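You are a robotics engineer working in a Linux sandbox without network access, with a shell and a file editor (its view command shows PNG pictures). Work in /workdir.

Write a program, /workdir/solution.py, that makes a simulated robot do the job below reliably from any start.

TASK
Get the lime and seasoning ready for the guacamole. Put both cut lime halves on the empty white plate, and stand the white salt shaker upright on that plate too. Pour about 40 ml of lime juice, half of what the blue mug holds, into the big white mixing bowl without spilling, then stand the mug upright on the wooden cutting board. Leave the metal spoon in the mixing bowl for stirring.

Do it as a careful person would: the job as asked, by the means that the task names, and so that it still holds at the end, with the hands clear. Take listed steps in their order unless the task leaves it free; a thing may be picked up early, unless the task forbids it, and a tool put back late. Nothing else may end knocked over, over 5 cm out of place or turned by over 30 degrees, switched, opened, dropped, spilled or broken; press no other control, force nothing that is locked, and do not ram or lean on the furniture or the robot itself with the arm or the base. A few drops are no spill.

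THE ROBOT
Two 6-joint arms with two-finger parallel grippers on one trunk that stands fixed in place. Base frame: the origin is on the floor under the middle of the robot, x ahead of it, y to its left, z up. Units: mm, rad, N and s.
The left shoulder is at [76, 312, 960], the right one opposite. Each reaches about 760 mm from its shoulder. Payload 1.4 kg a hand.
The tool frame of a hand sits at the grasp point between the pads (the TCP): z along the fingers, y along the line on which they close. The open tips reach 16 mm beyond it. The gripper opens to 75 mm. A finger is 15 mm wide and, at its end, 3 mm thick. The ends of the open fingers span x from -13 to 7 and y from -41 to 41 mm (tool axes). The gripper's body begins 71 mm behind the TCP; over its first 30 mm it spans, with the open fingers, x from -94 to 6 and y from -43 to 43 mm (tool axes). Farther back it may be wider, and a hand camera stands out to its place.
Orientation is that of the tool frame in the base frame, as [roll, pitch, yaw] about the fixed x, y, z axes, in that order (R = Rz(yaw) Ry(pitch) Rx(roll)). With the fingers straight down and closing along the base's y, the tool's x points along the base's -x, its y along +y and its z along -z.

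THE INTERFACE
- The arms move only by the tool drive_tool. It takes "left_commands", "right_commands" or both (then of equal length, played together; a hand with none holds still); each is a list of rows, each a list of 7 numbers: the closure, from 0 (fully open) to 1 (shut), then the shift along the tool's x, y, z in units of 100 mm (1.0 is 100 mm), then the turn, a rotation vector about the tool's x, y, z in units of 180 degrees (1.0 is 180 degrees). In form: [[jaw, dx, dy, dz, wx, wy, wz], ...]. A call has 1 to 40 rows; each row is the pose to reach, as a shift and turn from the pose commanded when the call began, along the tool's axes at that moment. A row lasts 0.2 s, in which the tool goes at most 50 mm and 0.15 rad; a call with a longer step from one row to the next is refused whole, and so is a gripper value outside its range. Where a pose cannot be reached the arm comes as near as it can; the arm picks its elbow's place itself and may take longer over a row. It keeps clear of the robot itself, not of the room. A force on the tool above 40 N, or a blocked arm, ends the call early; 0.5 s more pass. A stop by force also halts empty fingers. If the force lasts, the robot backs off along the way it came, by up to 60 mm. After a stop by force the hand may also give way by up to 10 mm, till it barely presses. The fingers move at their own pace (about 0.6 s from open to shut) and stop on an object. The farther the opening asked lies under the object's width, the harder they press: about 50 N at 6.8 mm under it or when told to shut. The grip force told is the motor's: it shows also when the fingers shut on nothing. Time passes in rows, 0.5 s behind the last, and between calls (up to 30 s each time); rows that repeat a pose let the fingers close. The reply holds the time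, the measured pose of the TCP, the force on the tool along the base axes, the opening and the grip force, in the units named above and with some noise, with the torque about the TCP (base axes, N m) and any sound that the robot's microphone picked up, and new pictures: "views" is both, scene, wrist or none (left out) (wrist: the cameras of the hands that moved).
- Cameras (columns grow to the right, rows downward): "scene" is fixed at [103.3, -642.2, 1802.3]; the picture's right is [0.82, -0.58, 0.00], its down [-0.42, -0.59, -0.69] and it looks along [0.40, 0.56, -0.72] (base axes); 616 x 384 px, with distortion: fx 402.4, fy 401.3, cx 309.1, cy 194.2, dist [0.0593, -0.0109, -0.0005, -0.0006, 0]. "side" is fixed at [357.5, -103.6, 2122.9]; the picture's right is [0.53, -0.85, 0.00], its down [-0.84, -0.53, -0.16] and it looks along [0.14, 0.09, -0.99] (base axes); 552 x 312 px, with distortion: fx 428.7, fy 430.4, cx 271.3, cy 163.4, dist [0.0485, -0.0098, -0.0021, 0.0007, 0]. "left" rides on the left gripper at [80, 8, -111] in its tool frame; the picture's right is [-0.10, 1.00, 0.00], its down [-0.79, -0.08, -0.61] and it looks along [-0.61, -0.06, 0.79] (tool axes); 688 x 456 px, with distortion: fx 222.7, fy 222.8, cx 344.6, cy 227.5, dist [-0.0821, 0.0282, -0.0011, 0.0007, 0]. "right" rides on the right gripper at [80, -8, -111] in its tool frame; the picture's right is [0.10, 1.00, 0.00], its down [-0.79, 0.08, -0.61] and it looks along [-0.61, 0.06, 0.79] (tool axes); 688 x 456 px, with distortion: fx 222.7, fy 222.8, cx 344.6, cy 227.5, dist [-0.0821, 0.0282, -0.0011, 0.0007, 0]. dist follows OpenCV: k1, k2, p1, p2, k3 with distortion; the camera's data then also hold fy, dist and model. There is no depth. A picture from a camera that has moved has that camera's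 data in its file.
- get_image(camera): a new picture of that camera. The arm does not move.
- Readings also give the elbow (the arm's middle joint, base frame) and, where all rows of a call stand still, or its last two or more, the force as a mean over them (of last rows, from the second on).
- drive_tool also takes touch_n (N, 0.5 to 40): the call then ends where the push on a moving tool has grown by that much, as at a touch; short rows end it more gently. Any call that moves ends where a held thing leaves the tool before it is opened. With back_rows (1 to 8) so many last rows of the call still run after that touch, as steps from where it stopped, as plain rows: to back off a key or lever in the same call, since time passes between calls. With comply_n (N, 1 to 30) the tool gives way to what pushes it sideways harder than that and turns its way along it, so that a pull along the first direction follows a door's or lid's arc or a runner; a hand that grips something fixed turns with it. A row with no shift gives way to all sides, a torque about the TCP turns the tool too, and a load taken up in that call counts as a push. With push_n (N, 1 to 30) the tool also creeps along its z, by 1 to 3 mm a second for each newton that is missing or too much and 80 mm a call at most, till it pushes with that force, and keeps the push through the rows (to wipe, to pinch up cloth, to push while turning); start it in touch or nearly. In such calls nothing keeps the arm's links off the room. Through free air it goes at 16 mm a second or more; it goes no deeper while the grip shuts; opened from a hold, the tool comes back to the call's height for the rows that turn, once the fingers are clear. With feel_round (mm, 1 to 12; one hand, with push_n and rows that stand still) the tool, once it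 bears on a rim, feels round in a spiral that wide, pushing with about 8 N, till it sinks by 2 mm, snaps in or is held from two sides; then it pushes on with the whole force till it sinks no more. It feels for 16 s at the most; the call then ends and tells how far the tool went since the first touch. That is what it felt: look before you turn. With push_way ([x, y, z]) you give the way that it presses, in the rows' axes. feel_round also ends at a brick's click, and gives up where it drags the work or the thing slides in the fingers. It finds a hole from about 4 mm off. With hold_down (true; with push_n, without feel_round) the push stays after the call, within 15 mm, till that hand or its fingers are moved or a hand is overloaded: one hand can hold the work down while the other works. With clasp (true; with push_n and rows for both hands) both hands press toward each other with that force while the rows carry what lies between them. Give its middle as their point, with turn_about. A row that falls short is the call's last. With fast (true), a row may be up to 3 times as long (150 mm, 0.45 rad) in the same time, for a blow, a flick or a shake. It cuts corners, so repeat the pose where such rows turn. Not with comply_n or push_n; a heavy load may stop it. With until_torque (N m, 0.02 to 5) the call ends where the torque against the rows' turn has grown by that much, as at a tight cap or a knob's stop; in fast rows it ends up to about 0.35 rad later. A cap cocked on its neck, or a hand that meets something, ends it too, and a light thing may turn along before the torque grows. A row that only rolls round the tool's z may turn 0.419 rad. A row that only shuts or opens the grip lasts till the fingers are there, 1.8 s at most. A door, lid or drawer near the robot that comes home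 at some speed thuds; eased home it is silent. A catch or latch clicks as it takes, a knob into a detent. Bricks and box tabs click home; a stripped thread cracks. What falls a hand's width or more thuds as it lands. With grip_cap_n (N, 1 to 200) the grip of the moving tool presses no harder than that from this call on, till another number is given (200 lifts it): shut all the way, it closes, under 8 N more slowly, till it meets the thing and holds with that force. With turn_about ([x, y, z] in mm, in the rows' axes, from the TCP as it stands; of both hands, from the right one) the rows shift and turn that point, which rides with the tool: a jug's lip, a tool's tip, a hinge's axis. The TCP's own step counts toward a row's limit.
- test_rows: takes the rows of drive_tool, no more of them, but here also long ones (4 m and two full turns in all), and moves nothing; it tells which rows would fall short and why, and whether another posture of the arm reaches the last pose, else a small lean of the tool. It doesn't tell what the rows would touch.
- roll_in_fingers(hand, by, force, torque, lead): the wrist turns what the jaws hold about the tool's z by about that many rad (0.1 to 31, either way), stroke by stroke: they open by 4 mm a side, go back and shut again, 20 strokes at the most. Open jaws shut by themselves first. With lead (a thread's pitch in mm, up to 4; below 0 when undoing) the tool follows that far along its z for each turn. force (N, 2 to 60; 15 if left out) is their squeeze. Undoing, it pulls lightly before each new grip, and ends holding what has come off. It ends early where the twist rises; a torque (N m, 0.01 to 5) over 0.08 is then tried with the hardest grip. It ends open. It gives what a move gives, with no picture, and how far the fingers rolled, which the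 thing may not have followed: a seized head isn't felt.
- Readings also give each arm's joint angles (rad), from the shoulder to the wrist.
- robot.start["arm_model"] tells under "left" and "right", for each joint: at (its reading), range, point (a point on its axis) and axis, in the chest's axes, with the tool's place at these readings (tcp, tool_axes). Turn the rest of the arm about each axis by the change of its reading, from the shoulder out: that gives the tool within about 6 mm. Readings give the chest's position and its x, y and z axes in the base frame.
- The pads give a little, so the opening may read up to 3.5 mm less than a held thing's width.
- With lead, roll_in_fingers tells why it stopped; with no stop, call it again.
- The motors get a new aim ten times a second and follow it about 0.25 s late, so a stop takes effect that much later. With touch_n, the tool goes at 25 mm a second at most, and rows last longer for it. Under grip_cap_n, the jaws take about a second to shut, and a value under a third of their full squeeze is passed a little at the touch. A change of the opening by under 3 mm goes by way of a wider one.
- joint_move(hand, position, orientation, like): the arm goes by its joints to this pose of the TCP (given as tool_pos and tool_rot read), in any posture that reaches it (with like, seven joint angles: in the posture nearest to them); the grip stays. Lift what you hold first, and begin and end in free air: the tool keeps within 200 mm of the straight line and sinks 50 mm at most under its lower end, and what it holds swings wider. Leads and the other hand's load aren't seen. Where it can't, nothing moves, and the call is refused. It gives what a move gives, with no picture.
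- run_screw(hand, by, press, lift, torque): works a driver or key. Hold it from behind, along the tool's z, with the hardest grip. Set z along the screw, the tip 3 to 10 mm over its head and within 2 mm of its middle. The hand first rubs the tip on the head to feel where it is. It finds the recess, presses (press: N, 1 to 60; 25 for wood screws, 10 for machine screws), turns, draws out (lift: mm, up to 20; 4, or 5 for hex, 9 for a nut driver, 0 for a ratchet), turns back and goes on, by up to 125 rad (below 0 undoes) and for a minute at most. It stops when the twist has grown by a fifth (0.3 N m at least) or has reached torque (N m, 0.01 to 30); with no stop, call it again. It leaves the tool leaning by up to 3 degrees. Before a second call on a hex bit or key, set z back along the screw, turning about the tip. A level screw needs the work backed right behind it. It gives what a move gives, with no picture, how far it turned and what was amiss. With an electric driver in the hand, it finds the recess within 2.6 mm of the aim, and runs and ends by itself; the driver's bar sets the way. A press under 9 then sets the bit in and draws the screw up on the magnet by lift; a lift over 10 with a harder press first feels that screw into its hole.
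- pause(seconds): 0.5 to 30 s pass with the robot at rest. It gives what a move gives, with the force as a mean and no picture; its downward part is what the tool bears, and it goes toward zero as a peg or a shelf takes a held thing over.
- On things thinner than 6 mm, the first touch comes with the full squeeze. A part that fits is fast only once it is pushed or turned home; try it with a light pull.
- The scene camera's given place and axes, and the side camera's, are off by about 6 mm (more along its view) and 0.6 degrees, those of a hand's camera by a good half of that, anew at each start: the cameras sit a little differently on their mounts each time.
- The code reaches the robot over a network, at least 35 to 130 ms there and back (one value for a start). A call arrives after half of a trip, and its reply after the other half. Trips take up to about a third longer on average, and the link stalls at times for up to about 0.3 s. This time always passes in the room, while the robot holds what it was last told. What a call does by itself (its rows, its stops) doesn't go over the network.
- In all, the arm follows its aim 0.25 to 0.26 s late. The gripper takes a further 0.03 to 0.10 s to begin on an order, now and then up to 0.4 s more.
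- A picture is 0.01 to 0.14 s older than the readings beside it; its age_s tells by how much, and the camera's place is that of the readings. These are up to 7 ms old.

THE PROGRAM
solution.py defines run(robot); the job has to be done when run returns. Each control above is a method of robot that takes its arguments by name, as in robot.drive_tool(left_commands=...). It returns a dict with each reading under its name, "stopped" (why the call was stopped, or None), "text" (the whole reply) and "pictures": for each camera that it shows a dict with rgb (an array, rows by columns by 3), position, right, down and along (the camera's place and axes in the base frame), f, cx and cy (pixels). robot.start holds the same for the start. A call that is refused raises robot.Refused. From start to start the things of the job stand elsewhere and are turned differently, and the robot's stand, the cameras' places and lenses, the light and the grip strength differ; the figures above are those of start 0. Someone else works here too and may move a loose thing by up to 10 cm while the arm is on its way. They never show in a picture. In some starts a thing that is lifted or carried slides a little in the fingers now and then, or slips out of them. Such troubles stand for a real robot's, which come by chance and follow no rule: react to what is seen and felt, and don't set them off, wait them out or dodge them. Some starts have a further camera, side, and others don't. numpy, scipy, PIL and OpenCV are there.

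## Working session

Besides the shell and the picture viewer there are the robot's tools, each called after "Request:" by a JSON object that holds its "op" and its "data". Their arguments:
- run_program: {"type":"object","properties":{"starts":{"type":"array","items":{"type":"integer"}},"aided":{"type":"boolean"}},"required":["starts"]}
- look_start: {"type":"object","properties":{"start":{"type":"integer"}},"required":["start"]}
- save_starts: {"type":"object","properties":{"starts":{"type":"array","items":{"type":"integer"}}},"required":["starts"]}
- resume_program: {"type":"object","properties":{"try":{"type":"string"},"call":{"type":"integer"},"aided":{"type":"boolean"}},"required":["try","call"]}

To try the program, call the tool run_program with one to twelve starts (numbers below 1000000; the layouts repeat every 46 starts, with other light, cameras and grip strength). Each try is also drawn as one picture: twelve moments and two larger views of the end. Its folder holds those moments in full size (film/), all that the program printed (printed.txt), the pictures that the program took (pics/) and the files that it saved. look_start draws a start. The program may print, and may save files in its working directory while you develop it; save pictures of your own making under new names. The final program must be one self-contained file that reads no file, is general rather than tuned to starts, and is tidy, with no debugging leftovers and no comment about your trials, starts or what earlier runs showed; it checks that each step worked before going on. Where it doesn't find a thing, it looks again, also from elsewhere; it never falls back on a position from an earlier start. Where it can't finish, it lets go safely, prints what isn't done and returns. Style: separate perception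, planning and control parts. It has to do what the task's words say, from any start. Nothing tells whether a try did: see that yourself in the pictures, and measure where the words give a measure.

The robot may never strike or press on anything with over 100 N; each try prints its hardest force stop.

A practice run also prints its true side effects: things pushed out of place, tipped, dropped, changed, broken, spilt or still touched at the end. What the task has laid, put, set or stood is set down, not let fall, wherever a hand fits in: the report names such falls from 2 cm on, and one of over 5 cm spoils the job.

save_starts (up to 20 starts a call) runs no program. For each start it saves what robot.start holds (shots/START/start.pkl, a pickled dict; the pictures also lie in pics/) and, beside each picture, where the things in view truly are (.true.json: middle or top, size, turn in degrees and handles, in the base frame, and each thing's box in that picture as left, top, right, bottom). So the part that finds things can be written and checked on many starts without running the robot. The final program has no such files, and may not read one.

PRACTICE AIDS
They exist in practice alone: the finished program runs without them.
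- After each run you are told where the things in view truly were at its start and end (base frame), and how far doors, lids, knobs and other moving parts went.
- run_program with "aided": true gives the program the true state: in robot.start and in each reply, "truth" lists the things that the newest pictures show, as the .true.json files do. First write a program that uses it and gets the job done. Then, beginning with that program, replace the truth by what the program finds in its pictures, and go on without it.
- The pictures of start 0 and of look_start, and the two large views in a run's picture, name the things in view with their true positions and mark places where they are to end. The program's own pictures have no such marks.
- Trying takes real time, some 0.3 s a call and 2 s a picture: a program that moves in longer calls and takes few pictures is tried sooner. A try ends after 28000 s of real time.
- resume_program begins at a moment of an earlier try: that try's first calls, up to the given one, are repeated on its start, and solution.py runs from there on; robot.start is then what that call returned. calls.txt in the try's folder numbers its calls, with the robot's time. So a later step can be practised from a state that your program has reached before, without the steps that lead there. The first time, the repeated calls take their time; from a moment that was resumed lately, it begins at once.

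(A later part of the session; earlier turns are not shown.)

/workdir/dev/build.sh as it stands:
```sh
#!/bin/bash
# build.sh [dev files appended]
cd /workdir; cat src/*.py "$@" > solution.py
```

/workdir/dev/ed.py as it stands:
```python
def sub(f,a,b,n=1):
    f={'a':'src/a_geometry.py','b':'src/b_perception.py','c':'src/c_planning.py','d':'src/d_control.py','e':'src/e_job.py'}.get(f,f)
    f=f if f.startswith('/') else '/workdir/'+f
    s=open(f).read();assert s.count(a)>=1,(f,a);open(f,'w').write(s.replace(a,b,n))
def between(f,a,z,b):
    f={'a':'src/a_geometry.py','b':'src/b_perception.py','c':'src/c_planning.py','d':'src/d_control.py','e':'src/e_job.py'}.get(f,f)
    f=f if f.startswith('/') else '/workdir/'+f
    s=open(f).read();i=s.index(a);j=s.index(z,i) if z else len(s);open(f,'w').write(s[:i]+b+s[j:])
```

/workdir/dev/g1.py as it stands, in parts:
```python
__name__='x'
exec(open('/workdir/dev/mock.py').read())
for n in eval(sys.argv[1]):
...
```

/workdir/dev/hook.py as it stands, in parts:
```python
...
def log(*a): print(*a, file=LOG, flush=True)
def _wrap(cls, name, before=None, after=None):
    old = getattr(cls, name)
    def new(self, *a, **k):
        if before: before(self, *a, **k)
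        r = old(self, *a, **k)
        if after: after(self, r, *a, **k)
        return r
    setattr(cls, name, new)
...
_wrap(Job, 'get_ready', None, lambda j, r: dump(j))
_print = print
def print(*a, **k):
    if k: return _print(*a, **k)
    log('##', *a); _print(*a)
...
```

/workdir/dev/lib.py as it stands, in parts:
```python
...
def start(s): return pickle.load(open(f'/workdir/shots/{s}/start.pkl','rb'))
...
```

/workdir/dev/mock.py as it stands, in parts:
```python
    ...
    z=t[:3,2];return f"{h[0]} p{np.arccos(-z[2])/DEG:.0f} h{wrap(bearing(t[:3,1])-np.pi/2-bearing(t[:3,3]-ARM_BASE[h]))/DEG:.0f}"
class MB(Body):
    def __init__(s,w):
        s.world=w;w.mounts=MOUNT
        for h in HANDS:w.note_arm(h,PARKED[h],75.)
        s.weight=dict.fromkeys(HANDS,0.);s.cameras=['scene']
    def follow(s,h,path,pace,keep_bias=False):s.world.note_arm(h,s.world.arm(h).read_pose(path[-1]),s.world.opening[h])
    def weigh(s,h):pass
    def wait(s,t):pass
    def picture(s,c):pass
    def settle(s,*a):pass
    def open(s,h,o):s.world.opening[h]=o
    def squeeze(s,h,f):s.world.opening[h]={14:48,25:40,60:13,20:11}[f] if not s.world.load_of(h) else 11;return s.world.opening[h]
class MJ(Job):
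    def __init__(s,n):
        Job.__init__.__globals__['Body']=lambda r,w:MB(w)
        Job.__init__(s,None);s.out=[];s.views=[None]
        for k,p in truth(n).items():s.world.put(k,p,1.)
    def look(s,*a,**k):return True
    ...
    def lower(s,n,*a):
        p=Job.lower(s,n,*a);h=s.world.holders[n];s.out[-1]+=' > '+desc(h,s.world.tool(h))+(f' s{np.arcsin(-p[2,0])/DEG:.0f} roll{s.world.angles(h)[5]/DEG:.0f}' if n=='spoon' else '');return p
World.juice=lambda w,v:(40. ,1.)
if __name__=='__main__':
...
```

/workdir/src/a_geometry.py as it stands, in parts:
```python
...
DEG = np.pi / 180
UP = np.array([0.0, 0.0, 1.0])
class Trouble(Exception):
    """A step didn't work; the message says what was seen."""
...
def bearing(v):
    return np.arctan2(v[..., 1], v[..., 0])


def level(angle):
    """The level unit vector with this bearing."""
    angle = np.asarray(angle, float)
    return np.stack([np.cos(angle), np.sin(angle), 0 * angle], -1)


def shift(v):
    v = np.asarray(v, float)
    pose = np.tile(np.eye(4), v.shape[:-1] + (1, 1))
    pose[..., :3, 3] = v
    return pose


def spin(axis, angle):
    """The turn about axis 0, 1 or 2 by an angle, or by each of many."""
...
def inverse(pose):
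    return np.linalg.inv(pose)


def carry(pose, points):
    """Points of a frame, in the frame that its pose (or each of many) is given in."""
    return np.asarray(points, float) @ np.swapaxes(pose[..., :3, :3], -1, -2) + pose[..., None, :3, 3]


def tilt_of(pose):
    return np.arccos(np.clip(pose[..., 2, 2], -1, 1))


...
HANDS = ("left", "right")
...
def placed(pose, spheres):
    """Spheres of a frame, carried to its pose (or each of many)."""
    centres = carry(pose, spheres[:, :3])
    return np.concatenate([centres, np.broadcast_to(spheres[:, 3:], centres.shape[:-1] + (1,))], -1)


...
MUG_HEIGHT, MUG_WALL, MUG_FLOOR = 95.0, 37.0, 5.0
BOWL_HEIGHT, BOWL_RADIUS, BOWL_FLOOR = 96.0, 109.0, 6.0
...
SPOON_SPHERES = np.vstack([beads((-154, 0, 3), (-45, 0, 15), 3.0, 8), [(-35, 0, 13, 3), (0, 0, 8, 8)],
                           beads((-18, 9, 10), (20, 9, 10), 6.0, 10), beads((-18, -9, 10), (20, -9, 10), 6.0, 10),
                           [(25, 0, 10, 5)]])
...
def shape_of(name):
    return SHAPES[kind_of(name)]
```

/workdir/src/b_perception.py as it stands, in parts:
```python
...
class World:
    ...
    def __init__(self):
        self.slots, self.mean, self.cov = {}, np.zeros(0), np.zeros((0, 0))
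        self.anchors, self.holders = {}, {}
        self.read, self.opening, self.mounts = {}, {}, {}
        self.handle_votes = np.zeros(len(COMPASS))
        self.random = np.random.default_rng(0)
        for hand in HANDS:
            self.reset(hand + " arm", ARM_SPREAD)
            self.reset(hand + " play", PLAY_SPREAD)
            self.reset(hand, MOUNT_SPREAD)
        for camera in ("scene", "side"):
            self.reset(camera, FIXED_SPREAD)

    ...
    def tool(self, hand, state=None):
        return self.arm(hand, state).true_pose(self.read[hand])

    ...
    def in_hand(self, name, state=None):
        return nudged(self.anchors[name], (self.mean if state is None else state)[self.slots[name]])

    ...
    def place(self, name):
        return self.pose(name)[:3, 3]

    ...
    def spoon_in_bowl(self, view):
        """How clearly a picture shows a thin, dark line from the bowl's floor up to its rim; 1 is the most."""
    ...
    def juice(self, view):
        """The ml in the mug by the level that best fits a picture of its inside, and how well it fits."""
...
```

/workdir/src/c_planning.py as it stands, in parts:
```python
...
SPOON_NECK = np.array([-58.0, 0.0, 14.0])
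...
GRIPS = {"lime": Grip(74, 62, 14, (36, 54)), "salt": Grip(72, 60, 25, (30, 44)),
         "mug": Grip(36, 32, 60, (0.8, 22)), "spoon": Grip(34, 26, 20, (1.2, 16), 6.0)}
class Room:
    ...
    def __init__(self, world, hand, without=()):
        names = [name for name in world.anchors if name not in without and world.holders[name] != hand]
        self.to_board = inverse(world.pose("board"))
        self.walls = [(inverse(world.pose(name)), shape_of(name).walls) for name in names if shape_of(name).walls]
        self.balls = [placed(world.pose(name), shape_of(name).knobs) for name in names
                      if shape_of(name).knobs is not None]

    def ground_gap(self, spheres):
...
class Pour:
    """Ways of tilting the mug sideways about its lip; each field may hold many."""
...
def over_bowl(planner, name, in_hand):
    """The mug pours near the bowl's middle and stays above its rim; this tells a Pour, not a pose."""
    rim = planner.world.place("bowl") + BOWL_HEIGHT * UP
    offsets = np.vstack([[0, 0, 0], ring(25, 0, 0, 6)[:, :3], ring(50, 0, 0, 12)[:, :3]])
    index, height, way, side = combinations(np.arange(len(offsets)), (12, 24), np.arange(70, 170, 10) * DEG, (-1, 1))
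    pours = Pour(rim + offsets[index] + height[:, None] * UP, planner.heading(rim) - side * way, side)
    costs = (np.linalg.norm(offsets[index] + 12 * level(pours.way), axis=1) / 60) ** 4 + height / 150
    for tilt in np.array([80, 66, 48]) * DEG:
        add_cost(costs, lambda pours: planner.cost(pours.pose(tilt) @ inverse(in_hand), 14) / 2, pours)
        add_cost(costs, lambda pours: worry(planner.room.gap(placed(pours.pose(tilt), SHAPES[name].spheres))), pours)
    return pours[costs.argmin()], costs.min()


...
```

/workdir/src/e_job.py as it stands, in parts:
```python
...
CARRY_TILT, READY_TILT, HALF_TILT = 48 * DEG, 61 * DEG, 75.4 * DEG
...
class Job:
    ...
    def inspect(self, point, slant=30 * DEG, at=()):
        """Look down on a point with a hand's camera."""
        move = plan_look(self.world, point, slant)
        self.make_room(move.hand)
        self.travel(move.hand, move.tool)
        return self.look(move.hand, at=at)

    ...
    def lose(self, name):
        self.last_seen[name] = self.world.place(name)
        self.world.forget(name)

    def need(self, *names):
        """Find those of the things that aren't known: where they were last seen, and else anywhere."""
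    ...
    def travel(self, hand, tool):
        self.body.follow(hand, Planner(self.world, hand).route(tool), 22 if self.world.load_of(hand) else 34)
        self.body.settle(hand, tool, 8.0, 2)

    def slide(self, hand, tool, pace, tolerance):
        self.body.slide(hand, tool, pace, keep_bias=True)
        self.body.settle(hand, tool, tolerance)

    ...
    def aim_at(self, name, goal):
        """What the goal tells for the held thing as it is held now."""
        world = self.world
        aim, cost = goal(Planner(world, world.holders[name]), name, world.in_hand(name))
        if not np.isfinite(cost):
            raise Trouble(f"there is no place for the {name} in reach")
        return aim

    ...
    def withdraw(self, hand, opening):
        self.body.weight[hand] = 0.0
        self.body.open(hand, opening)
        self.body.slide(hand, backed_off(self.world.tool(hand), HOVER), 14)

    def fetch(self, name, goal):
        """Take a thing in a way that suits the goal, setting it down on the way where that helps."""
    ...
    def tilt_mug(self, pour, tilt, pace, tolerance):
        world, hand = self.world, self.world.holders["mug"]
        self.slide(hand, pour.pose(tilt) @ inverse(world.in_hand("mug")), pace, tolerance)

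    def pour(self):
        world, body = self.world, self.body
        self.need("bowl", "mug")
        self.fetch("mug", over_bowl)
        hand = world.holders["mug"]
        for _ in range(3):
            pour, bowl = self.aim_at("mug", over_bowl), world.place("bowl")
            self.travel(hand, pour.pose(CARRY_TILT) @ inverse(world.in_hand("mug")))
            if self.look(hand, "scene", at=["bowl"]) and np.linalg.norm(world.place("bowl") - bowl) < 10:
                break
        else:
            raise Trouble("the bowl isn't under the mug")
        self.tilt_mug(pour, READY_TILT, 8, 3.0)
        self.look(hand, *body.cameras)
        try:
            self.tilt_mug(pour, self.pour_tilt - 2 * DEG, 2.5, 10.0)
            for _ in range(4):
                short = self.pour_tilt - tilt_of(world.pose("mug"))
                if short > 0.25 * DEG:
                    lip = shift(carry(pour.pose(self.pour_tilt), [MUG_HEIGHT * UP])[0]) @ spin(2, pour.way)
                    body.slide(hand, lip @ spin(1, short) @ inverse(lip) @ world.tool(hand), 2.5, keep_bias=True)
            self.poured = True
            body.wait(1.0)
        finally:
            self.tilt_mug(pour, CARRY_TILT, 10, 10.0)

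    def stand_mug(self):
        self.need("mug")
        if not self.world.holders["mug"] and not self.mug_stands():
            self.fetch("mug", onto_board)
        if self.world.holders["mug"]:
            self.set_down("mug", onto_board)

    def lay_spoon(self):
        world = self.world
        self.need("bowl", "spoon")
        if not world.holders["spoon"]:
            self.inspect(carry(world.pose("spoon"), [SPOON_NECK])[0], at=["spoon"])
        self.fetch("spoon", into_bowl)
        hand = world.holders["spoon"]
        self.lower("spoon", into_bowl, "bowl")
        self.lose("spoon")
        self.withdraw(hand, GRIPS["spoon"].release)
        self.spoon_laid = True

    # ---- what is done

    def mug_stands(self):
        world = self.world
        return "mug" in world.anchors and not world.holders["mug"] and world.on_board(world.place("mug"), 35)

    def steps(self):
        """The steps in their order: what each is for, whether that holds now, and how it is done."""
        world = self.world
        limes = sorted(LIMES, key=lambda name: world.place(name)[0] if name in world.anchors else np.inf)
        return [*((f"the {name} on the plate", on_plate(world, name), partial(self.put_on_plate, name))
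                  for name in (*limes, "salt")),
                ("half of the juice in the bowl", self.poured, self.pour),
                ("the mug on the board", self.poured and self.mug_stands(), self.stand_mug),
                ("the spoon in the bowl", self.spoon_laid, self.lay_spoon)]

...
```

```bash
cd /workdir && export OMP_NUM_THREADS=1 OPENBLAS_NUM_THREADS=1; cd dev && python - <<'E'
from ed import *
sub('b','''        self.read, self.opening, self.mounts = {}, {}, {}
''','''        self.read, self.opening, self.mounts = {}, {}, {}
        self.scene_eye = None
        self.leaning_spoon = []  # its spheres, once it has been let go in the bowl
''')
sub('d','''        for hand in HANDS:
            world.mounts''','''        world.scene_eye = np.array(robot.start["pictures"]["scene"]["position"], float)
        for hand in HANDS:
            world.mounts''')
sub('c','''                      if shape_of(name).knobs is not None]
''','''                      if shape_of(name).knobs is not None] + world.leaning_spoon
''')
sub('c','''    """The mug pours near the bowl's middle and stays above its rim; this tells a Pour, not a pose."""''',
'''    """The mug pours near the bowl's middle, above its rim and toward the scene camera; this tells a Pour."""''')
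sub('c','''** 4 + height / 150
''','''** 4 + height / 150
    costs += 0.2 * (1 - np.cos(pours.way - bearing(planner.world.scene_eye - rim)))
''')
between('e','''    def pour(self):''','''    def stand_mug''','''    def pour_out(self, pour):
        """Tilt the mug as far as leaves the juice to keep, and back."""
        world, body, hand = self.world, self.body, self.world.holders["mug"]
        try:
            self.tilt_mug(pour, self.pour_tilt - 2 * DEG, 2.5, 10.0)
            self.look(hand, *body.cameras)
            for _ in range(4):
                short = self.pour_tilt - tilt_of(world.pose("mug"))
                if short > 0.25 * DEG:
                    lip = shift(carry(pour.pose(self.pour_tilt), [MUG_HEIGHT * UP])[0]) @ spin(2, pour.way)
                    body.slide(hand, lip @ spin(1, short) @ inverse(lip) @ world.tool(hand), 2.5, keep_bias=True)
            body.wait(1.0)
        finally:
            self.tilt_mug(pour, READY_TILT, 10, 10.0)

    def juice_left(self):
        """The ml that the scene camera shows in the tilted mug, or None where it shows no clear level."""
        self.look(self.world.holders["mug"], *self.body.cameras)
        amount, fit = self.world.juice(self.views[1])
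        print(f"juice {amount:.0f} fit {fit:.2f}")
        return amount if fit > 0.6 else None

    def pour(self):
        world = self.world
        self.need("bowl", "mug")
        self.fetch("mug", over_bowl)
        hand = world.holders["mug"]
        for _ in range(3):
            pour, bowl = self.aim_at("mug", over_bowl), world.place("bowl")
            self.travel(hand, pour.pose(CARRY_TILT) @ inverse(world.in_hand("mug")))
            if self.look(hand, "scene", at=["bowl"]) and np.linalg.norm(world.place("bowl") - bowl) < 10:
                break
        else:
            raise Trouble("the bowl isn't under the mug")
        self.tilt_mug(pour, READY_TILT, 8, 3.0)
        self.juice_left()
        self.pour_out(pour)
        self.poured = True
        self.juice_left()
        self.tilt_mug(pour, CARRY_TILT, 10, 10.0)

''')
between('e','''    def lay_spoon(self):''','''    # ---- what is done''','''    def lay_spoon(self):
        world = self.world
        self.need("bowl")
        if "spoon" not in world.anchors and self.sees_spoon_in_bowl():
            return
        world.leaning_spoon = []
        self.need("spoon")
        if not world.holders["spoon"]:
            self.inspect(carry(world.pose("spoon"), [SPOON_NECK])[0], at=["spoon"])
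        self.fetch("spoon", into_bowl)
        hand = world.holders["spoon"]
        pose = self.lower("spoon", into_bowl, "bowl")
        self.lose("spoon")
        self.withdraw(hand, GRIPS["spoon"].release)
        world.leaning_spoon = [placed(pose, SPOON_SPHERES + [0, 0, 0, 8])]
        if not self.sees_spoon_in_bowl():
            raise Trouble("the spoon doesn't show in the bowl")

    def sees_spoon_in_bowl(self):
        for slant in (20 * DEG, 50 * DEG):
            self.inspect(self.world.place("bowl") + BOWL_HEIGHT * UP, slant, at=["bowl"])
            self.spoon_laid = self.world.spoon_in_bowl(self.views[0]) > 0.16
            if self.spoon_laid:
                break
        return self.spoon_laid

''')
sub('dev/mock.py',"s.cameras=['scene']","s.cameras=['scene'];w.scene_eye=np.array(start(N[0])['pictures']['scene']['position'])")
sub('dev/mock.py',"class MB(Body):","N=[0]\nclass MB(Body):")
sub('dev/mock.py',"        Job.__init__(s,None);s.out=[];s.views=[None]","        N[0]=n;Job.__init__(s,None);s.out=[];s.views=[None]*3")
sub('dev/mock.py',"World.juice=","World.spoon_in_bowl=lambda w,v:1.\nprint0=print\ndef print(*a,**k):\n    if not str(a[0]).startswith('juice'):print0(*a,**k)\nWorld.juice=")
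sub('dev/hook.py',"_print = print\n","_wrap(World, 'spoon_in_bowl', None, lambda w, r, v: log(f'   SPOONLINE {r:.2f}'))\n_print = print\n")
E
cd ..; python dev/mock.py "[0,6,15,38,26]" mug | cut -c1-250; python - <<'E'
exec(open('/workdir/dev/lib.py').read())
print([(s,np.round(start(s)['pictures']['scene']['position']).astype(int).tolist(),'side' in start(s)['pictures']) for s in range(0,60,3)])
E
```

```text
0 16s mug* 0.5 r p40 h-29 > r p40 h24 | mug 0.3 l p68 h-16 > l p68 h1 | spo* 1.3 l p40 h10 > l p44 h-80 s-0 roll-87 | spo 0.9 r p37 h36 > r p65 h114 s50 roll-101
6 3s mug 0.3 l p68 h-5 > l p68 h1 | spo 0.8 l p37 h5 > l p65 h114 s50 roll101
15 11s mug* 0.5 l p40 h32 > l p40 h-37 | mug 0.3 l p48 h22 > l p48 h-3 | spo 0.6 l p37 h-18 > l p86 h-12 s48 roll-10
38 12s mug 0.3 r p62 h-18 > r p62 h-0 | spo* 1.2 l p46 h14 > l p46 h-60 s-0 roll-62 | spo 1.0 r p44 h55 > r p65 h112 s49 roll-98
26 11s mug 0.8 l p40 h70 > l p40 h-3 | spo* 0.7 l p46 h-50 > l p46 h-2 s-0 roll-1 | spo 0.6 l p37 h-1 > l p86 h13 s49 roll1
[(0, [103, -642, 1802], True), (3, [152, -492, 1975], True), (6, [-150, -862, 1939], True), (9, [538, 698, 1842], True), (12, [411, 622, 1914], True), (15, [136, -505, 1769], True), (18, [398, -644, 1720], True), (21, [211, -815, 1681], True), (24, [80, 628, 1766], True), (27, [73, 638, 1790], True), (30, [102, 644, 1771], True), (33, [198, 672, 1809], True), (36, [414, -698, 1655], True), (39, [490, -526, 1919], True), (42, [69, -454, 1941], True), (45, [90, -575, 1848], True), (48, [261, -566, 1932], True), (51, [76, -486, 1887], True), (54, [218, -845, 1688], True), (57, [201, 671, 1732], True)]
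```

```bash
cd /workdir && dev/build.sh dev/hook.py && python -m py_compile solution.py
```

```text
(no output)
```

Request:
{"op": "run_program", "data": {"starts": [138,145,153,164]}}

```text
start 138: the program ran to its end; ended at 289 s after 177 calls; force stops 0; side effects: mug is still touched; picture: runs/014_start138/film.png
truly, at the start (base frame, mm): lime half middle [618.0, -184.0, 948.0], turned -180.0 degrees; side plate top [637.0, -434.0, 921.0], turned -87.0 degrees; lime half middle [554.0, -178.0, 948.0], turned -140.0 degrees; salt shaker middle [752.0, -193.0, 980.0], turned -82.0 degrees; mug middle [480.0, -12.0, 982.0], turned 75.0 degrees; mixing bowl middle [710.0, -10.0, 983.0], turned 180.0 degrees; cutting board top [624.0, -40.0, 935.0], turned 180.0 degrees; spoon middle [612.0, 166.0, 944.0], turned 176.0 degrees; dishwasher start button middle [412.0, 10.0, 825.0], slid to -0.0 (shut 0.0, open 2.0); side plate middle [637.0, -434.0, 925.0], turned -87.0 degrees; cilantro bunch middle [429.0, 747.0, 953.0], turned 180.0 degrees; dishwasher power button middle [412.0, 70.0, 825.0], slid to -0.0 (shut 0.0, open 2.0); dishwasher door middle [443.0, -178.0, 524.0], turned to -0.0 degrees (shut 0.0, open 88.0); cutlery drawer middle [517.0, 565.0, 752.0], slid to 0.0 (shut 0.0, open 360.0); cutting board middle [624.0, -40.0, 925.0], turned -179.0 degrees
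truly, at the end (base frame, mm): lime half middle [657.0, -400.0, 935.0], turned 160.0 degrees; side plate top [637.0, -434.0, 921.0], turned -87.0 degrees; lime half middle [592.0, -421.0, 935.0], turned -170.0 degrees; salt shaker middle [637.0, -461.0, 967.0], turned -105.0 degrees; mug middle [494.0, -147.0, 1028.0], turned 136.0 degrees; mixing bowl middle [709.0, -10.0, 983.0], turned -179.0 degrees; cutting board top [624.0, -40.0, 935.0], turned -180.0 degrees; spoon middle [612.0, 166.0, 944.0], turned 176.0 degrees; cutting board middle [624.0, -40.0, 925.0], turned -179.0 degrees; dishwasher start button middle [412.0, 10.0, 825.0], slid to -0.0 (shut 0.0, open 2.0); dishwasher power button middle [412.0, 70.0, 825.0], slid to -0.0 (shut 0.0, open 2.0); side plate middle [637.0, -434.0, 925.0], turned -87.0 degrees; honey bottle middle [870.0, -72.0, 981.0], turned 55.0 degrees; lid middle [870.0, -72.0, 925.0], turned 55.0 degrees
truly, parts that move: dishwasher start button slides from 0 (shut) to 2 (open) mm: -0 at the start, -0 to -0 on the way, -0 at the end; dishwasher power button slides from 0 (shut) to 2 (open) mm: -0 at the start, -0 to -0 on the way, -0 at the end; dishwasher door turns from 0 (shut) to 88 (open) degrees: -0 at the start, -0 to -0 on the way, -0 at the end; cutlery drawer slides from 0 (shut) to 360 (open) mm: 0 at the start, 0 to 0 on the way, 0 at the end; kettle switch turns from 0 (shut) to 14 (open) degrees: 0 at the start, 0 to 0 on the way, 0 at the end; tea box lid turns from 0 (shut) to 100 (open) degrees: -0 at the start, -0 to -0 on the way, -0 at the end
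Trouble: there is no place for the second lime in reach
Trouble: the mug has moved
Trouble: the left arm was stopped: stopped in row 13 (left hand): the arm was blocked; the commanded pose is now the measured one
Trouble: the left arm was stopped: stopped in row 26 (left hand): the arm was blocked; the commanded pose is now the measured one
Trouble: the left arm was stopped: stopped in row 7 (left hand): the arm was blocked; the commanded pose is now the measured one
Trouble: the left arm was stopped: stopped in row 8 (left hand): the arm was blocked; the commanded pose is now the measured one
Giving up: too many tries have failed
Trouble: the left arm was stopped: stopped in row 8 (left hand): the arm was blocked; the commanded pose is now the measured one
Trouble: there is no place for the mug in reach
Trouble: there is no place for the mug in reach
Trouble: there is no place for the mug in reach
Trouble: there is no place for the mug in reach
Not done: half of the juice in the bowl; the mug on the board; the spoon in the bowl

start 145: the program ran to its end; ended at 415 s after 249 calls; force stops 0; side effects: none; picture: runs/014_start145/film.png
truly, at the start (base frame, mm): lime half middle [618.0, -184.0, 948.0], turned -180.0 degrees; side plate top [663.0, -428.0, 921.0], turned -88.0 degrees; lime half middle [554.0, -178.0, 948.0], turned -140.0 degrees; salt shaker middle [765.0, -167.0, 980.0], turned 5.0 degrees; mug middle [489.0, 7.0, 982.0], turned -78.0 degrees; mixing bowl middle [710.0, -10.0, 983.0], turned 180.0 degrees; cutting board top [624.0, -40.0, 935.0], turned 180.0 degrees; spoon middle [570.0, 168.0, 944.0], turned 159.0 degrees; red onion middle [430.0, 600.0, 948.0], turned 180.0 degrees; dishwasher start button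 middle [412.0, 10.0, 825.0], slid to -0.0 (shut 0.0, open 2.0); cilantro bunch middle [429.0, 747.0, 953.0], turned 180.0 degrees; side plate middle [663.0, -428.0, 925.0], turned -88.0 degrees; dishwasher power button middle [412.0, 70.0, 825.0], slid to -0.0 (shut 0.0, open 2.0); dishwasher door middle [443.0, -178.0, 524.0], turned to -0.0 degrees (shut 0.0, open 88.0); cutlery drawer middle [517.0, 565.0, 752.0], slid to 0.0 (shut 0.0, open 360.0); cutting board middle [624.0, -40.0, 925.0], turned -179.0 degrees
truly, at the end (base frame, mm): lime half middle [674.0, -468.0, 935.0], turned 142.0 degrees; side plate top [663.0, -428.0, 921.0], turned -88.0 degrees; lime half middle [621.0, -415.0, 935.0], turned -170.0 degrees; salt shaker middle [683.0, -409.0, 967.0], turned -37.0 degrees; mug middle [509.0, -239.0, 982.0], turned -173.0 degrees; mixing bowl middle [710.0, -10.0, 983.0], turned 180.0 degrees; cutting board top [624.0, -40.0, 935.0], turned -180.0 degrees; spoon middle [645.0, -57.0, 1010.0], turned 43.0 degrees; red onion middle [430.0, 600.0, 948.0], turned 180.0 degrees
truly, parts that move: dishwasher start button slides from 0 (shut) to 2 (open) mm: -0 at the start, -0 to -0 on the way, -0 at the end; dishwasher power button slides from 0 (shut) to 2 (open) mm: -0 at the start, -0 to -0 on the way, -0 at the end; dishwasher door turns from 0 (shut) to 88 (open) degrees: -0 at the start, -0 to -0 on the way, -0 at the end; cutlery drawer slides from 0 (shut) to 360 (open) mm: 0 at the start, 0 to 0 on the way, 0 at the end; kettle switch turns from 0 (shut) to 14 (open) degrees: 0 at the start, 0 to 0 on the way, 0 at the end; kettle lid turns from 0 (shut) to 82 (open) degrees: -0 at the start, -0 to -0 on the way, -0 at the end; tea box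 lid turns from 0 (shut) to 100 (open) degrees: -0 at the start, -0 to -0 on the way, -0 at the end
Trouble: there is no place for the second lime in reach
Trouble: the mug has moved
juice 76 fit 0.93
juice 41 fit 0.89
All is done.

start 153: the program ran to its end; ended at 683 s after 368 calls; force stops 0; side effects: none; picture: runs/014_start153/film.png
truly, at the start (base frame, mm): lime half middle [568.0, 66.0, 948.0], turned -180.0 degrees; side plate top [577.0, -173.0, 921.0], turned -91.0 degrees; lime half middle [504.0, 72.0, 948.0], turned -140.0 degrees; salt shaker middle [674.0, 96.0, 980.0], turned -177.0 degrees; mug middle [454.0, 272.0, 982.0], turned -94.0 degrees; mixing bowl middle [660.0, 240.0, 983.0], turned 180.0 degrees; cutting board top [574.0, 210.0, 935.0], turned 180.0 degrees; spoon middle [471.0, 451.0, 944.0], turned 180.0 degrees; side plate middle [577.0, -173.0, 925.0], turned -91.0 degrees; dishwasher start button middle [362.0, 260.0, 825.0], slid to -0.0 (shut 0.0, open 2.0); cutting board middle [574.0, 210.0, 925.0], turned -179.0 degrees; red onion middle [380.0, 850.0, 948.0], turned 180.0 degrees; fork middle [615.0, 605.0, 926.0], turned -3.0 degrees
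truly, at the end (base frame, mm): lime half middle [599.0, -139.0, 935.0], turned -174.0 degrees; side plate top [577.0, -173.0, 921.0], turned -91.0 degrees; lime half middle [532.0, -171.0, 935.0], turned -170.0 degrees; salt shaker middle [587.0, -198.0, 967.0], turned 137.0 degrees; mug middle [494.0, 20.0, 982.0], turned 143.0 degrees; mixing bowl middle [660.0, 240.0, 983.0], turned 180.0 degrees; cutting board top [574.0, 210.0, 935.0], turned -180.0 degrees; spoon middle [471.0, 451.0, 944.0], turned 180.0 degrees; cutting board middle [574.0, 210.0, 925.0], turned -179.0 degrees; side plate middle [577.0, -173.0, 925.0], turned -91.0 degrees
truly, parts that move: dishwasher start button slides from 0 (shut) to 2 (open) mm: -0 at the start, -0 to -0 on the way, -0 at the end; dishwasher power button slides from 0 (shut) to 2 (open) mm: -0 at the start, -0 to -0 on the way, -0 at the end; kettle switch turns from 0 (shut) to 14 (open) degrees: 0 at the start, 0 to 0 on the way, 0 at the end; kettle lid turns from 0 (shut) to 82 (open) degrees: -0 at the start, -0 to -0 on the way, -0 at the end; tea box lid turns from 0 (shut) to 100 (open) degrees: -0 at the start, -0 to -0 on the way, -0 at the end
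Trouble: there is no place for the first lime in reach
Trouble: the left arm was stopped: stopped in row 5 (left hand): the arm was blocked; the commanded pose is now the measured one
Trouble: the left arm was stopped: stopped in row 22 (left hand): the arm was blocked; the commanded pose is now the measured one
Trouble: the left arm was stopped: stopped in row 22 (left hand): the arm was blocked; the commanded pose is now the measured one
Trouble: the left arm was stopped: stopped in row 22 (left hand): the arm was blocked; the commanded pose is now the measured one
Trouble: the left arm was stopped: stopped in row 15 (left hand): the arm was blocked; the commanded pose is now the measured one
Giving up: too many tries have failed
Not done: half of the juice in the bowl; the mug on the board; the spoon in the bowl

start 164: the program ran to its end; ended at 308 s after 185 calls; force stops 0; side effects: none; picture: runs/014_start164/film.png
truly, at the start (base frame, mm): lime half middle [518.0, 316.0, 948.0], turned -180.0 degrees; side plate top [561.0, 28.0, 921.0], turned -5.0 degrees; lime half middle [454.0, 322.0, 948.0], turned -140.0 degrees; salt shaker middle [596.0, 280.0, 980.0], turned 4.0 degrees; mug middle [378.0, 479.0, 982.0], turned -87.0 degrees; mixing bowl middle [610.0, 490.0, 983.0], turned 180.0 degrees; cutting board top [524.0, 460.0, 935.0], turned 180.0 degrees; spoon middle [467.0, 654.0, 944.0], turned 172.0 degrees; food tub middle [622.0, -305.0, 835.0], turned -170.0 degrees; red plate middle [620.0, -305.0, 771.0], turned -180.0 degrees; dishwasher start button middle [312.0, 510.0, 825.0], slid to -0.0 (shut 0.0, open 2.0); dishwasher power button middle [312.0, 570.0, 825.0], slid to -0.0 (shut 0.0, open 2.0); yellow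 sponge middle [738.0, -462.0, 930.0]; cutting board middle [524.0, 460.0, 925.0], turned -179.0 degrees; side plate middle [561.0, 28.0, 925.0], turned -5.0 degrees; whole lime middle [712.0, -10.0, 941.0], turned -180.0 degrees
truly, at the end (base frame, mm): lime half middle [564.0, -20.0, 935.0], turned 143.0 degrees; side plate top [561.0, 28.0, 921.0], turned -5.0 degrees; lime half middle [526.0, 55.0, 935.0], turned -177.0 degrees; salt shaker middle [587.0, 39.0, 967.0], turned -26.0 degrees; mug middle [501.0, 262.0, 982.0], turned 177.0 degrees; mixing bowl middle [610.0, 490.0, 983.0], turned -180.0 degrees; cutting board top [524.0, 460.0, 935.0], turned -180.0 degrees; spoon middle [673.0, 532.0, 1008.0], turned -146.0 degrees; cutting board middle [524.0, 461.0, 925.0], turned -179.0 degrees
truly, parts that move: dishwasher start button slides from 0 (shut) to 2 (open) mm: -0 at the start, -0 to -0 on the way, -0 at the end; dishwasher power button slides from 0 (shut) to 2 (open) mm: -0 at the start, -0 to -0 on the way, -0 at the end; swivel spout turns from -55 (shut) to 35 (open) degrees: 0 at the start, 0 to 0 on the way, 0 at the end; kettle switch turns from 0 (shut) to 14 (open) degrees: 0 at the start, 0 to 0 on the way, 0 at the end; kettle lid turns from 0 (shut) to 82 (open) degrees: -0 at the start, -0 to -0 on the way, -0 at the end; tea box lid turns from 0 (shut) to 100 (open) degrees: -0 at the start, -0 to -0 on the way, -0 at the end
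juice 76 fit 0.91
juice 34 fit 0.81
All is done.
```

```bash
cd /workdir; n=$(grep -n "^POUR" runs/014_start138/log.txt | head -1 | cut -d: -f1); sed -n "$n,\$p" runs/014_start138/log.txt | grep -v settled | cut -c1-210 | head -75
```

```text
POUR cpu 45
TAKE mug cpu 49
PARK left cpu 49
    call 105 t=177.0 r rows 2 at [ 591.2 -445.2 1038.6] p72 lead [-1.8  2.7  2.7] F [2.4, -0.1, 0.0] w 36.4 g 0.0 
    call 106 t=180.7 r rows 15 at [ 448.2  -62.3 1078.3] p40 lead [-1.9  0.1 -1.8] F [-2.7, -4.2, -3.7] w 36.4 g 0.0 
  see 107 right dtool [1.7 0.3 0.7] [-0.  -0.3  0.1] boa:0.64/1.00 bow:0.44/0.96 mug:0.71/0.90 pla:0.73/1.00 fir:1.00/0.95 sec:1.00/0.90 sal:0.57/0.85 spo:1.00/0.75
  see 108 scene dtool [0. 0. 0.] [0. 0. 0.] boa:0.73/0.98 bow:1.00/1.00 mug:0.62/1.00 pla:0.88/1.00 fir:1.00/0.50 sec:1.00/0.71 sal:0.29/1.00 spo:1.00/0.95
    call 109 t=184.9 r rows 6 at [ 458.9  -67.5 1037.3] p39 lead [-0.2 -0.3  4.4] F [4.8, 5.2, 2.8] w 36.4 g 0.1 
    call 110 t=186.1 r rows 3 at [ 462.7  -65.7 1045.6] p41 lead [ 0.7  0.3 -0.7] F [-7.0, -5.3, -5.0] w 36.4 g 0.1 
    call 111 t=187.5 r rows 4 at [ 459.3  -65.1 1039. ] p39 lead [-0.   0.6 -3.5] F [1.0, 0.6, 1.7] w 36.4 g 0.1 
    call 112 t=188.9 r rows 4 at [ 463.   -64.8 1041.7] p40 lead [ 1.  -1.8  5.1] F [1.5, 1.8, -0.4] w 36.4 g 0.1 
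  see 113 right dtool [-0.6  0.9 -0.8] [ 0.  -0.   0.2] boa:0.68/0.96 bow:0.31/0.94 mug:0.65/0.91 pla:0.68/1.00 fir:1.00/0.91 sec:1.00/0.95 sal:0.57/0.71 spo:0.83/0.47
    call 114 t=191.3 r rows 5 at [ 472.5  -66.1 1022.8] p40 lead [ 0.9 -0.7 -5.6] F [-0.1, 2.0, 2.1] w 36.4 g 0.0 
    call 115 t=192.6 r rows 3 at [ 472.4  -66.1 1017.7] p40 lead [ 0.8 -0.5 -4.1] F [0.5, 0.6, 1.9] w 36.4 g 0.0 
    call 116 t=194.0 r rows 3 at [ 472.8  -66.  1017.8] p40 lead [ 0.4 -0.7 -4.2] F [0.0, 1.8, 3.1] w 7.0 g 50.2 {'grip_cap_n': 60}
    call 117 t=196.4 r rows 9 at [ 461.9  -67.6 1079.7] p39 lead [ 6.3  6.8 17.2] F [-4.3, -4.5, -6.8] w 7.0 g 50.5 
  see 118 right dtool [ 0.6 -0.6 -0.1] [-0.2  0.  -0.1] boa:0.46/1.00 bow:0.22/0.88 mug:0.60/0.88 pla:0.74/1.00 fir:1.00/0.95 sec:1.00/0.86 sal:0.56/0.85 spo:0.64/0.56
    held mug foot [462.8 -32.1 996.5] tilt 2.7 moved [ 0.7 -0.1 -1.5] [-0.9 -3.1 -2.6]
SET_DOWN mug cpu 52
    call 119 t=200.2 r rows 13 at [ 496.2  -59.9 1080.6] p37 lead [ 4.7  5.  18. ] F [1.4, 2.1, -1.1] w 7.0 g 49.9 
  see 120 right dtool [-0.6  1.  -0.2] [-0.2 -0.   0.2] boa:0.24/1.00 bow:0.81/0.94 mug:0.57/0.86
    held mug foot [467.9 -33.5 998.9] tilt 2.1 moved [ 0.9 -0.3 -2.7] [-3.2 -2.  -3.2]
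  see 121 scene dtool [0. 0. 0.] [0. 0. 0.] boa:0.74/0.98 bow:1.00/1.00 mug:0.53/1.00 pla:0.43/1.00 sec:0.79/0.73 sal:0.29/1.00 spo:1.00/0.95
    held mug foot [467.9 -33.  998.3] tilt 3.3 moved [ 1.2  0.  -2.2] [-4.2 -0.8 -3.5]
    call 122 t=203.4 r rows 6 at [ 499.   -52.4 1035.1] p39 lead [ 3.8  7.3 28.1] F [7.3, 3.3, 0.7] w 7.0 g 50.0 
  see 123 right dtool [ 0.4 -0.2 -0.6] [-0.2  0.1 -0.1] boa:0.21/1.00 bow:0.81/0.98 mug:0.56/0.92
    held mug foot [473.2 -29.6 951.7] tilt 0.3 moved [ 1.2 -0.  -2.6] [-4.5 -1.2 -3.5]
    call 124 t=205.8 r rows 6 at [ 501.9  -50.9 1019.4] p40 lead [ 5.3  6.8 24.9] F [3.8, 0.3, -2.1] w 7.0 g 50.1 
    call 125 t=207.7 r rows 6 at [ 501.7  -51.5 1018.8] p39 lead [-1.1  1.1  2. ] F [-5.6, -3.1, -4.2] w 7.0 g 50.0 
    call 126 t=209.1 r rows 2 at [ 501.7  -51.4 1019. ] p39 lead [-1.1  1.   1.8] F [-4.0, -2.0, -2.6] w 31.8 g 0.1 
    call 127 t=211.2 r rows 7 at [ 485.   -70.1 1075.9] p39 lead [-2.9 -2.1  8.1] F [-5.8, -1.6, -4.6] w 31.8 g 0.2 
  see 128 right dtool [-0.7  1.1  0.4] [ 0.1 -0.2  0.2] boa:0.32/1.00 bow:0.88/0.98 mug:0.72/0.91 spo:0.32/0.72
TAKE mug cpu 55
PARK right cpu 55
    call 129 t=216.5 r rows 15 at [ 271.  -381.  1150.1] p35 lead [-3.6  1.2 -0.7] F [2.0, 1.2, 2.8] w 31.8 g 0.1 
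    call 130 t=217.7 l rows 2 at [ 268.4  375.4 1148.9] p34 lead [ 0.1  0.2 -1.5] F [0.8, 1.2, 1.8] w 36.3 g 0.1 
    call 131 t=221.4 l rows 15 at [ 412.8   54.3 1038.4] p68 lead [-1.  -1.3 -7.2] F [-0.1, 1.4, 1.5] w 36.3 g 0.0 
  see 132 left dtool [ 5.7  4.  -3. ] [ 1.2 -0.1  0.2] boa:0.29/1.00 bow:1.00/0.81 mug:0.63/1.00 pla:0.22/0.80 fir:0.67/0.50 sal:0.22/0.83 spo:0.29/1.00
  see 133 scene dtool [0. 0. 0.] [0. 0. 0.] boa:0.79/0.98 bow:1.00/1.00 mug:0.52/1.00 pla:0.88/1.00 fir:1.00/0.57 sec:1.00/0.71 sal:0.29/1.00 spo:1.00/0.93
    call 134 t=224.4 l rows 6 at [ 430.3   34.7 1006.6] p68 lead [-1.3 -0.9 -6.8] F [-0.1, 0.3, 2.2] w 36.3 g 0.1 
  see 135 left dtool [ 0.2  0.  -0.1] [0. 0. 0.] boa:0.29/0.94 bow:1.00/0.84 mug:0.49/1.00 pla:0.21/0.60 fir:0.69/0.64 sal:0.21/0.33
## Trouble: the mug has moved
RECOVER cpu 57
    call 136 t=226.3 l rows 2 at [ 430.4   34.8 1006.4] p68 lead [-1.3 -1.  -6.7] F [-0.5, 0.4, 2.0] w 60.8 g 0.0 
    call 137 t=228.6 l rows 8 at [ 403.2   70.1 1052.7] p68 lead [0.2 1.1 6.8] F [-0.7, -0.2, -2.8] w 60.8 g 0.1 
  see 138 scene dtool [0. 0. 0.] [0. 0. 0.] boa:0.80/0.98 bow:1.00/1.00 mug:0.56/0.93 pla:0.88/1.00 fir:1.00/0.57 sec:1.00/0.71 sal:0.29/1.00 spo:1.00/0.93
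  see 139 side dtool [0. 0. 0.] [0. 0. 0.] boa:0.74/0.95 bow:1.00/1.00 mug:0.81/0.76 pla:0.93/1.00 fir:1.00/0.81 sec:1.00/0.81 sal:0.32/0.86 spo:1.00/0.95
POUR cpu 59
TAKE mug cpu 60
PARK right cpu 60
    call 140 t=232.4 l rows 2 at [ 403.2   70.4 1053.6] p68 lead [0.3 1.1 5.9] F [-0.6, -0.9, -1.6] w 35.8 g 0.0 
    call 141 t=233.8 l rows 4 at [ 410.9   54.5 1036.1] p68 lead [ 0.2 -0.3 -4.9] F [0.4, 0.8, 2.0] w 35.8 g 0.1 
  see 142 left dtool [-0.1 -0.3  0.1] [ 0.  0. -0.] boa:0.30/0.97 bow:1.00/0.85 mug:0.64/1.00 pla:0.33/0.67 fir:1.00/0.40 sal:0.30/1.00 spo:0.20/1.00
  see 143 scene dtool [0. 0. 0.] [0. 0. 0.] boa:0.80/0.98 bow:1.00/1.00 mug:0.54/1.00 pla:0.88/1.00 fir:1.00/0.50 sec:1.00/0.71 sal:0.29/1.00 spo:1.00/0.93
    call 144 t=237.4 l rows 6 at [ 430.9   35.7 1007.1] p68 lead [ 1.9 -3.5  2.8] F [-4.0, 1.7, -0.3] w 35.8 g 0.0 
  see 145 left dtool [ 0.1  0.1 -0.3] [0.1 0.1 0.1] boa:0.29/0.91 bow:1.00/0.82 mug:0.49/1.00 pla:0.23/0.55 fir:0.56/0.44
    call 146 t=239.9 l rows 5 at [441.5  20.4 990.8] p68 lead [ 2.3 -2.9  1. ] F [-3.6, 2.1, -0.6] w 35.8 g 0.1 
    call 147 t=241.3 l rows 3 at [442.   19.8 990.8] p68 lead [ 1.8 -2.3  1. ] F [-2.5, 2.3, -0.2] w 12.7 g 50.3 {'grip_cap_n': 60}
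    call 148 t=243.9 l rows 10 at [ 429.7   35.4 1044.5] p67 lead [ 6.9 -5.4 48.8] F [-1.6, -1.2, -7.0] w 12.6 g 49.7 
    call 149 t=245.6 l rows 5 at [ 432.3   31.5 1056.3] p68 lead [ 6.  -6.1 52.3] F [-0.2, 0.5, -6.4] w 12.7 g 50.3 
  see 150 left dtool [-0.8  0.2 -1.9] [ 0.2  0.5 -0. ] boa:0.21/0.88 bow:1.00/0.82 mug:0.46/0.79 pla:0.36/0.59 fir:0.56/0.56 sec:0.37/0.67
    held mug foot [466.1 -15.7 997.1] tilt 3.5 moved [ 2.6  0.8 -1. ] [-0.1 -3.4  0.1]
    call 151 t=251.7 l rows 22 at [ 651.1  -47.3 1109.9] p73 lead [ 1.6 -2.5 51.6] F [-13.9, 8.5, -9.3] w 12.6 g 50.3 
  see 152 left dtool [-0.2 -0.7 -2.2] [ 0.   0.2 -0.2] boa:0.06/1.00 bow:0.63/0.95 mug:0.45/0.85
    held mug foot [ 699.4  -97.9 1066.4] tilt 47.6 moved [ 3.8  0.9 -2.8] [-0.2 -2.3  0.1]
  see 153 scene dtool [0. 0. 0.] [0. 0. 0.] boa:0.74/0.98 bow:0.65/1.00 mug:0.49/0.68 pla:0.88/1.00 fir:1.00/0.57 sec:1.00/0.71 sal:0.29/1.00 spo:1.00/0.93
    held mug foot [ 698.5  -98.7 1065.8] tilt 47.5 moved [ 5.   1.  -3.6] [-0.3 -0.6  0.2]
    !! stopped in row 13 (left hand): the arm was blocked; the commanded pose is now the measured one stops so far: 1 | stopped in row 13 (left hand): the arm was blocked; the commanded pose is now the measured
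## Trouble: the left arm was stopped: stopped in row 13 (left hand): the arm was blocked; the commanded pose is now the measured one
RECOVER cpu 64
  see 155 scene dtool [0. 0. 0.] [0. 0. 0.] boa:0.80/0.98 bow:0.61/1.00 mug:0.53/0.61 pla:0.88/1.00 fir:1.00/0.57 sec:1.00/0.71 sal:0.29/1.00 spo:1.00/0.91
    held mug foot [ 695.4 -101.7 1036.1] tilt 58.0 moved [ 7.3  1.  -5.9] [-0.5  2.3  0.7]
  see 156 side dtool [0. 0. 0.] [0. 0. 0.] boa:0.76/0.96 bow:0.55/1.00 mug:0.48/0.58 pla:0.93/1.00 fir:1.00/0.81 sec:1.00/0.81 sal:0.32/0.86 spo:1.00/0.98
    held mug foot [ 694.3 -101.2 1036.2] tilt 58.3 moved [ 7.4  1.2 -6.9] [0.1 4.  0.8]
POUR cpu 65
```

```bash
cd /workdir && n=$(grep -n "^POUR" runs/014_start153/log.txt | head -1 | cut -d: -f1); sed -n "$n,\$p" runs/014_start153/log.txt | grep -B7 -A1 '!!' | grep -v "settled\|see " | cut -c1-150 | head -40; for r in 014_start145 014_start164 012_start6 012_start38; do echo $r; grep -B14 WAIT runs/$r/log.txt | grep call | cut -c1-130 | head -4; done; grep -n -A12 "blocked" runs/014_start138/calls.txt | head -30 | cut -c1-300
```

```text
    call 174 t=302.4 l rows 3 at [414.9 147.1 989.7] p55 lead [-0.1  0.7 -4.6] F [-0.2, -1.4, 1.6] w 12.7 g 51.1 {'grip_cap_n': 60}
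    call 175 t=305.0 l rows 10 at [ 397.9  151.  1046.7] p54 lead [10.4 -4.7 37.8] F [1.0, 0.2, -6.3] w 12.7 g 50.9 
    held mug foot [454.1 142.9 990. ] tilt 1.5 moved [ 0.2 -0.1 -2.5] [ 0.   0.1 -0.4]
    call 177 t=310.6 l rows 21 at [ 628.8  321.3 1096.3] p66 lead [ 2.   1.2 61.9] F [6.4, -1.2, -1.6] w 12.6 g 51.3 
    !! stopped in row 5 (left hand): the arm was blocked; the commanded pose is now the measured one stops so far: 1 | stopped in row 5 (left hand): t
## Trouble: the left arm was stopped: stopped in row 5 (left hand): the arm was blocked; the commanded pose is now the measured one
RECOVER cpu 100
    held mug foot [ 684.1  330.7 1035.4] tilt 45.9 moved [-0.1 -0.8 -1.2] [-0.   0.  -0.2]
    held mug foot [ 684.1  329.5 1036.1] tilt 46.1 moved [-0.9 -0.9 -1.5] [0.  0.2 0.1]
POUR cpu 102
SET_DOWN mug cpu 102
    !! None stops so far: 1
    call 181 t=320.1 l rows 24 at [ 424.5   60.3 1055.5] p60 lead [-1.2 -5.7 31. ] F [3.5, -1.5, -2.1] w 12.6 g 51.1 
    !! None stops so far: 1
    call 182 t=322.3 l rows 8 at [ 423.7   60.9 1051.3] p58 lead [ 0.4 -6.1 27.7] F [-3.8, 1.4, -5.5] w 12.6 g 51.2 
    !! None stops so far: 1
    call 183 t=324.1 l rows 6 at [ 421.6   58.5 1052.4] p58 lead [-2.3 -6.8 32.4] F [1.0, 0.4, -8.3] w 12.6 g 51.3 
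    held mug foot [ 469.3   21.6 1000.3] tilt 2.9 moved [ 0.3 -0.6 -2.8] [ 0.2 -0.2 -0.8]
    held mug foot [470.4  20.7 999.7] tilt 2.7 moved [ 0.1 -0.6 -1.6] [ 0.1  0.  -1. ]
    !! None stops so far: 1
    call 186 t=327.5 l rows 7 at [ 436.5   51.1 1013.8] p58 lead [-4.2 -7.1 19.8] F [0.0, 0.1, -1.8] w 12.6 g 50.7 
    !! None stops so far: 1
    call 187 t=329.4 l rows 7 at [ 432.4   52.6 1016.4] p59 lead [-8.  -5.6 27.8] F [3.6, -2.1, -1.7] w 12.6 g 50.8 
    !! None stops so far: 1
    call 188 t=331.6 l rows 8 at [ 431.6   50.4 1018.3] p59 lead [-4.3 -7.3 33.6] F [-1.9, 0.7, -6.3] w 12.6 g 51.3 
    !! None stops so far: 1
    call 189 t=333.8 l rows 8 at [ 434.2   51.8 1019.8] p60 lead [-3.4 -5.8 28. ] F [-0.1, 0.0, -5.4] w 12.6 g 51.3 
    held mug foot [482.6  12.6 971.3] tilt 4.7 moved [ 0.3 -0.5 -2.5] [-0.2 -0.  -1. ]
    !! None stops so far: 1
    call 191 t=337.1 l rows 10 at [441.   45.8 998.9] p60 lead [-5.9 -6.7 20. ] F [-2.0, -0.6, -0.6] w 12.6 g 51.2 
    !! None stops so far: 1
    call 192 t=339.3 l rows 8 at [437.4  47.5 997.3] p59 lead [-8.6 -6.3 31.7] F [3.6, -1.8, -4.6] w 12.6 g 51.0 
    !! None stops so far: 1
    call 193 t=341.2 l rows 7 at [ 437.5   46.6 1005.1] p60 lead [-5.4 -5.5 34.3] F [1.7, -1.1, -4.9] w 12.6 g 51.0 
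    !! None stops so far: 1
    call 194 t=343.0 l rows 6 at [442.8  53.5 990.5] p59 lead [-4.9 -6.2 21. ] F [-1.0, 0.5, -2.6] w 12.6 g 50.7 
    !! None stops so far: 1
    call 195 t=344.2 l rows 2 at [ 453.    47.1 1007. ] p63 lead [-14.   -0.5   3.6] F [0.1, 0.0, -3.3] w 31.7 g 0.1 
    !! None stops so far: 1
    call 196 t=346.6 l rows 9 at [ 433.3   66.9 1073.2] p70 lead [-12.5   5.3 -11.7] F [0.8, -1.8, 0.7] w 31.6 g 0.0 
014_start145
    call 166 t=272.1 r rows 34 at [ 647.1   32.5 1088.9] p84 lead [-7.1 -4.6 70.5] F [7.4, 4.6, -2.5] w 12.5 g 60.7 
    call 170 t=275.8 r rows 8 at [ 645.8   33.5 1091.8] p86 lead [-6.4 -3.9 64.8] F [2.6, 1.6, -2.9] w 12.5 g 60.2 
014_start164
    call 110 t=189.6 l rows 28 at [ 595.6  408.6 1098.1] p81 lead [ 1.1  0.3 39. ] F [0.7, -1.2, -1.8] w 12.5 g 55.5 
    call 114 t=193.2 l rows 8 at [ 596.8  409.  1100.9] p83 lead [-0.6 -0.8 38.3] F [1.6, -0.6, -0.1] w 12.5 g 54.9 
012_start6
    call 89 t=161.7 l rows 12 at [ 643.5  -42.5 1102. ] p81 lead [-4.2  1.2 70.1] F [4.1, -2.8, -2.8] w 12.9 g 56.2 
    call 93 t=170.8 l rows 31 at [ 642.3  -36.2 1098.2] p86 lead [-6.3  2.4 67.9] F [5.9, -2.9, -4.0] w 12.9 g 56.6 
    call 94 t=172.6 l rows 6 at [ 641.4  -37.3 1100.3] p87 lead [-6.2  2.2 63.7] F [4.8, -2.0, -3.7] w 12.9 g 56.5 
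012_start38
    call 93 t=174.8 r rows 12 at [ 678.7 -148.5 1105. ] p78 lead [-5.2 -1.1 68.9] F [7.3, 2.1, -2.5] w 12.5 g 58.9 
    call 97 t=183.8 r rows 28 at [ 675.1 -145.3 1100.5] p84 lead [-6.  -0.5 60.5] F [4.9, 2.2, -2.1] w 12.5 g 59.3 
    call 98 t=185.6 r rows 6 at [ 674.9 -145.3 1101.6] p85 lead [-5.4 -0.5 58.1] F [4.9, 0.8, -2.4] w 12.5 g 59.0 
```

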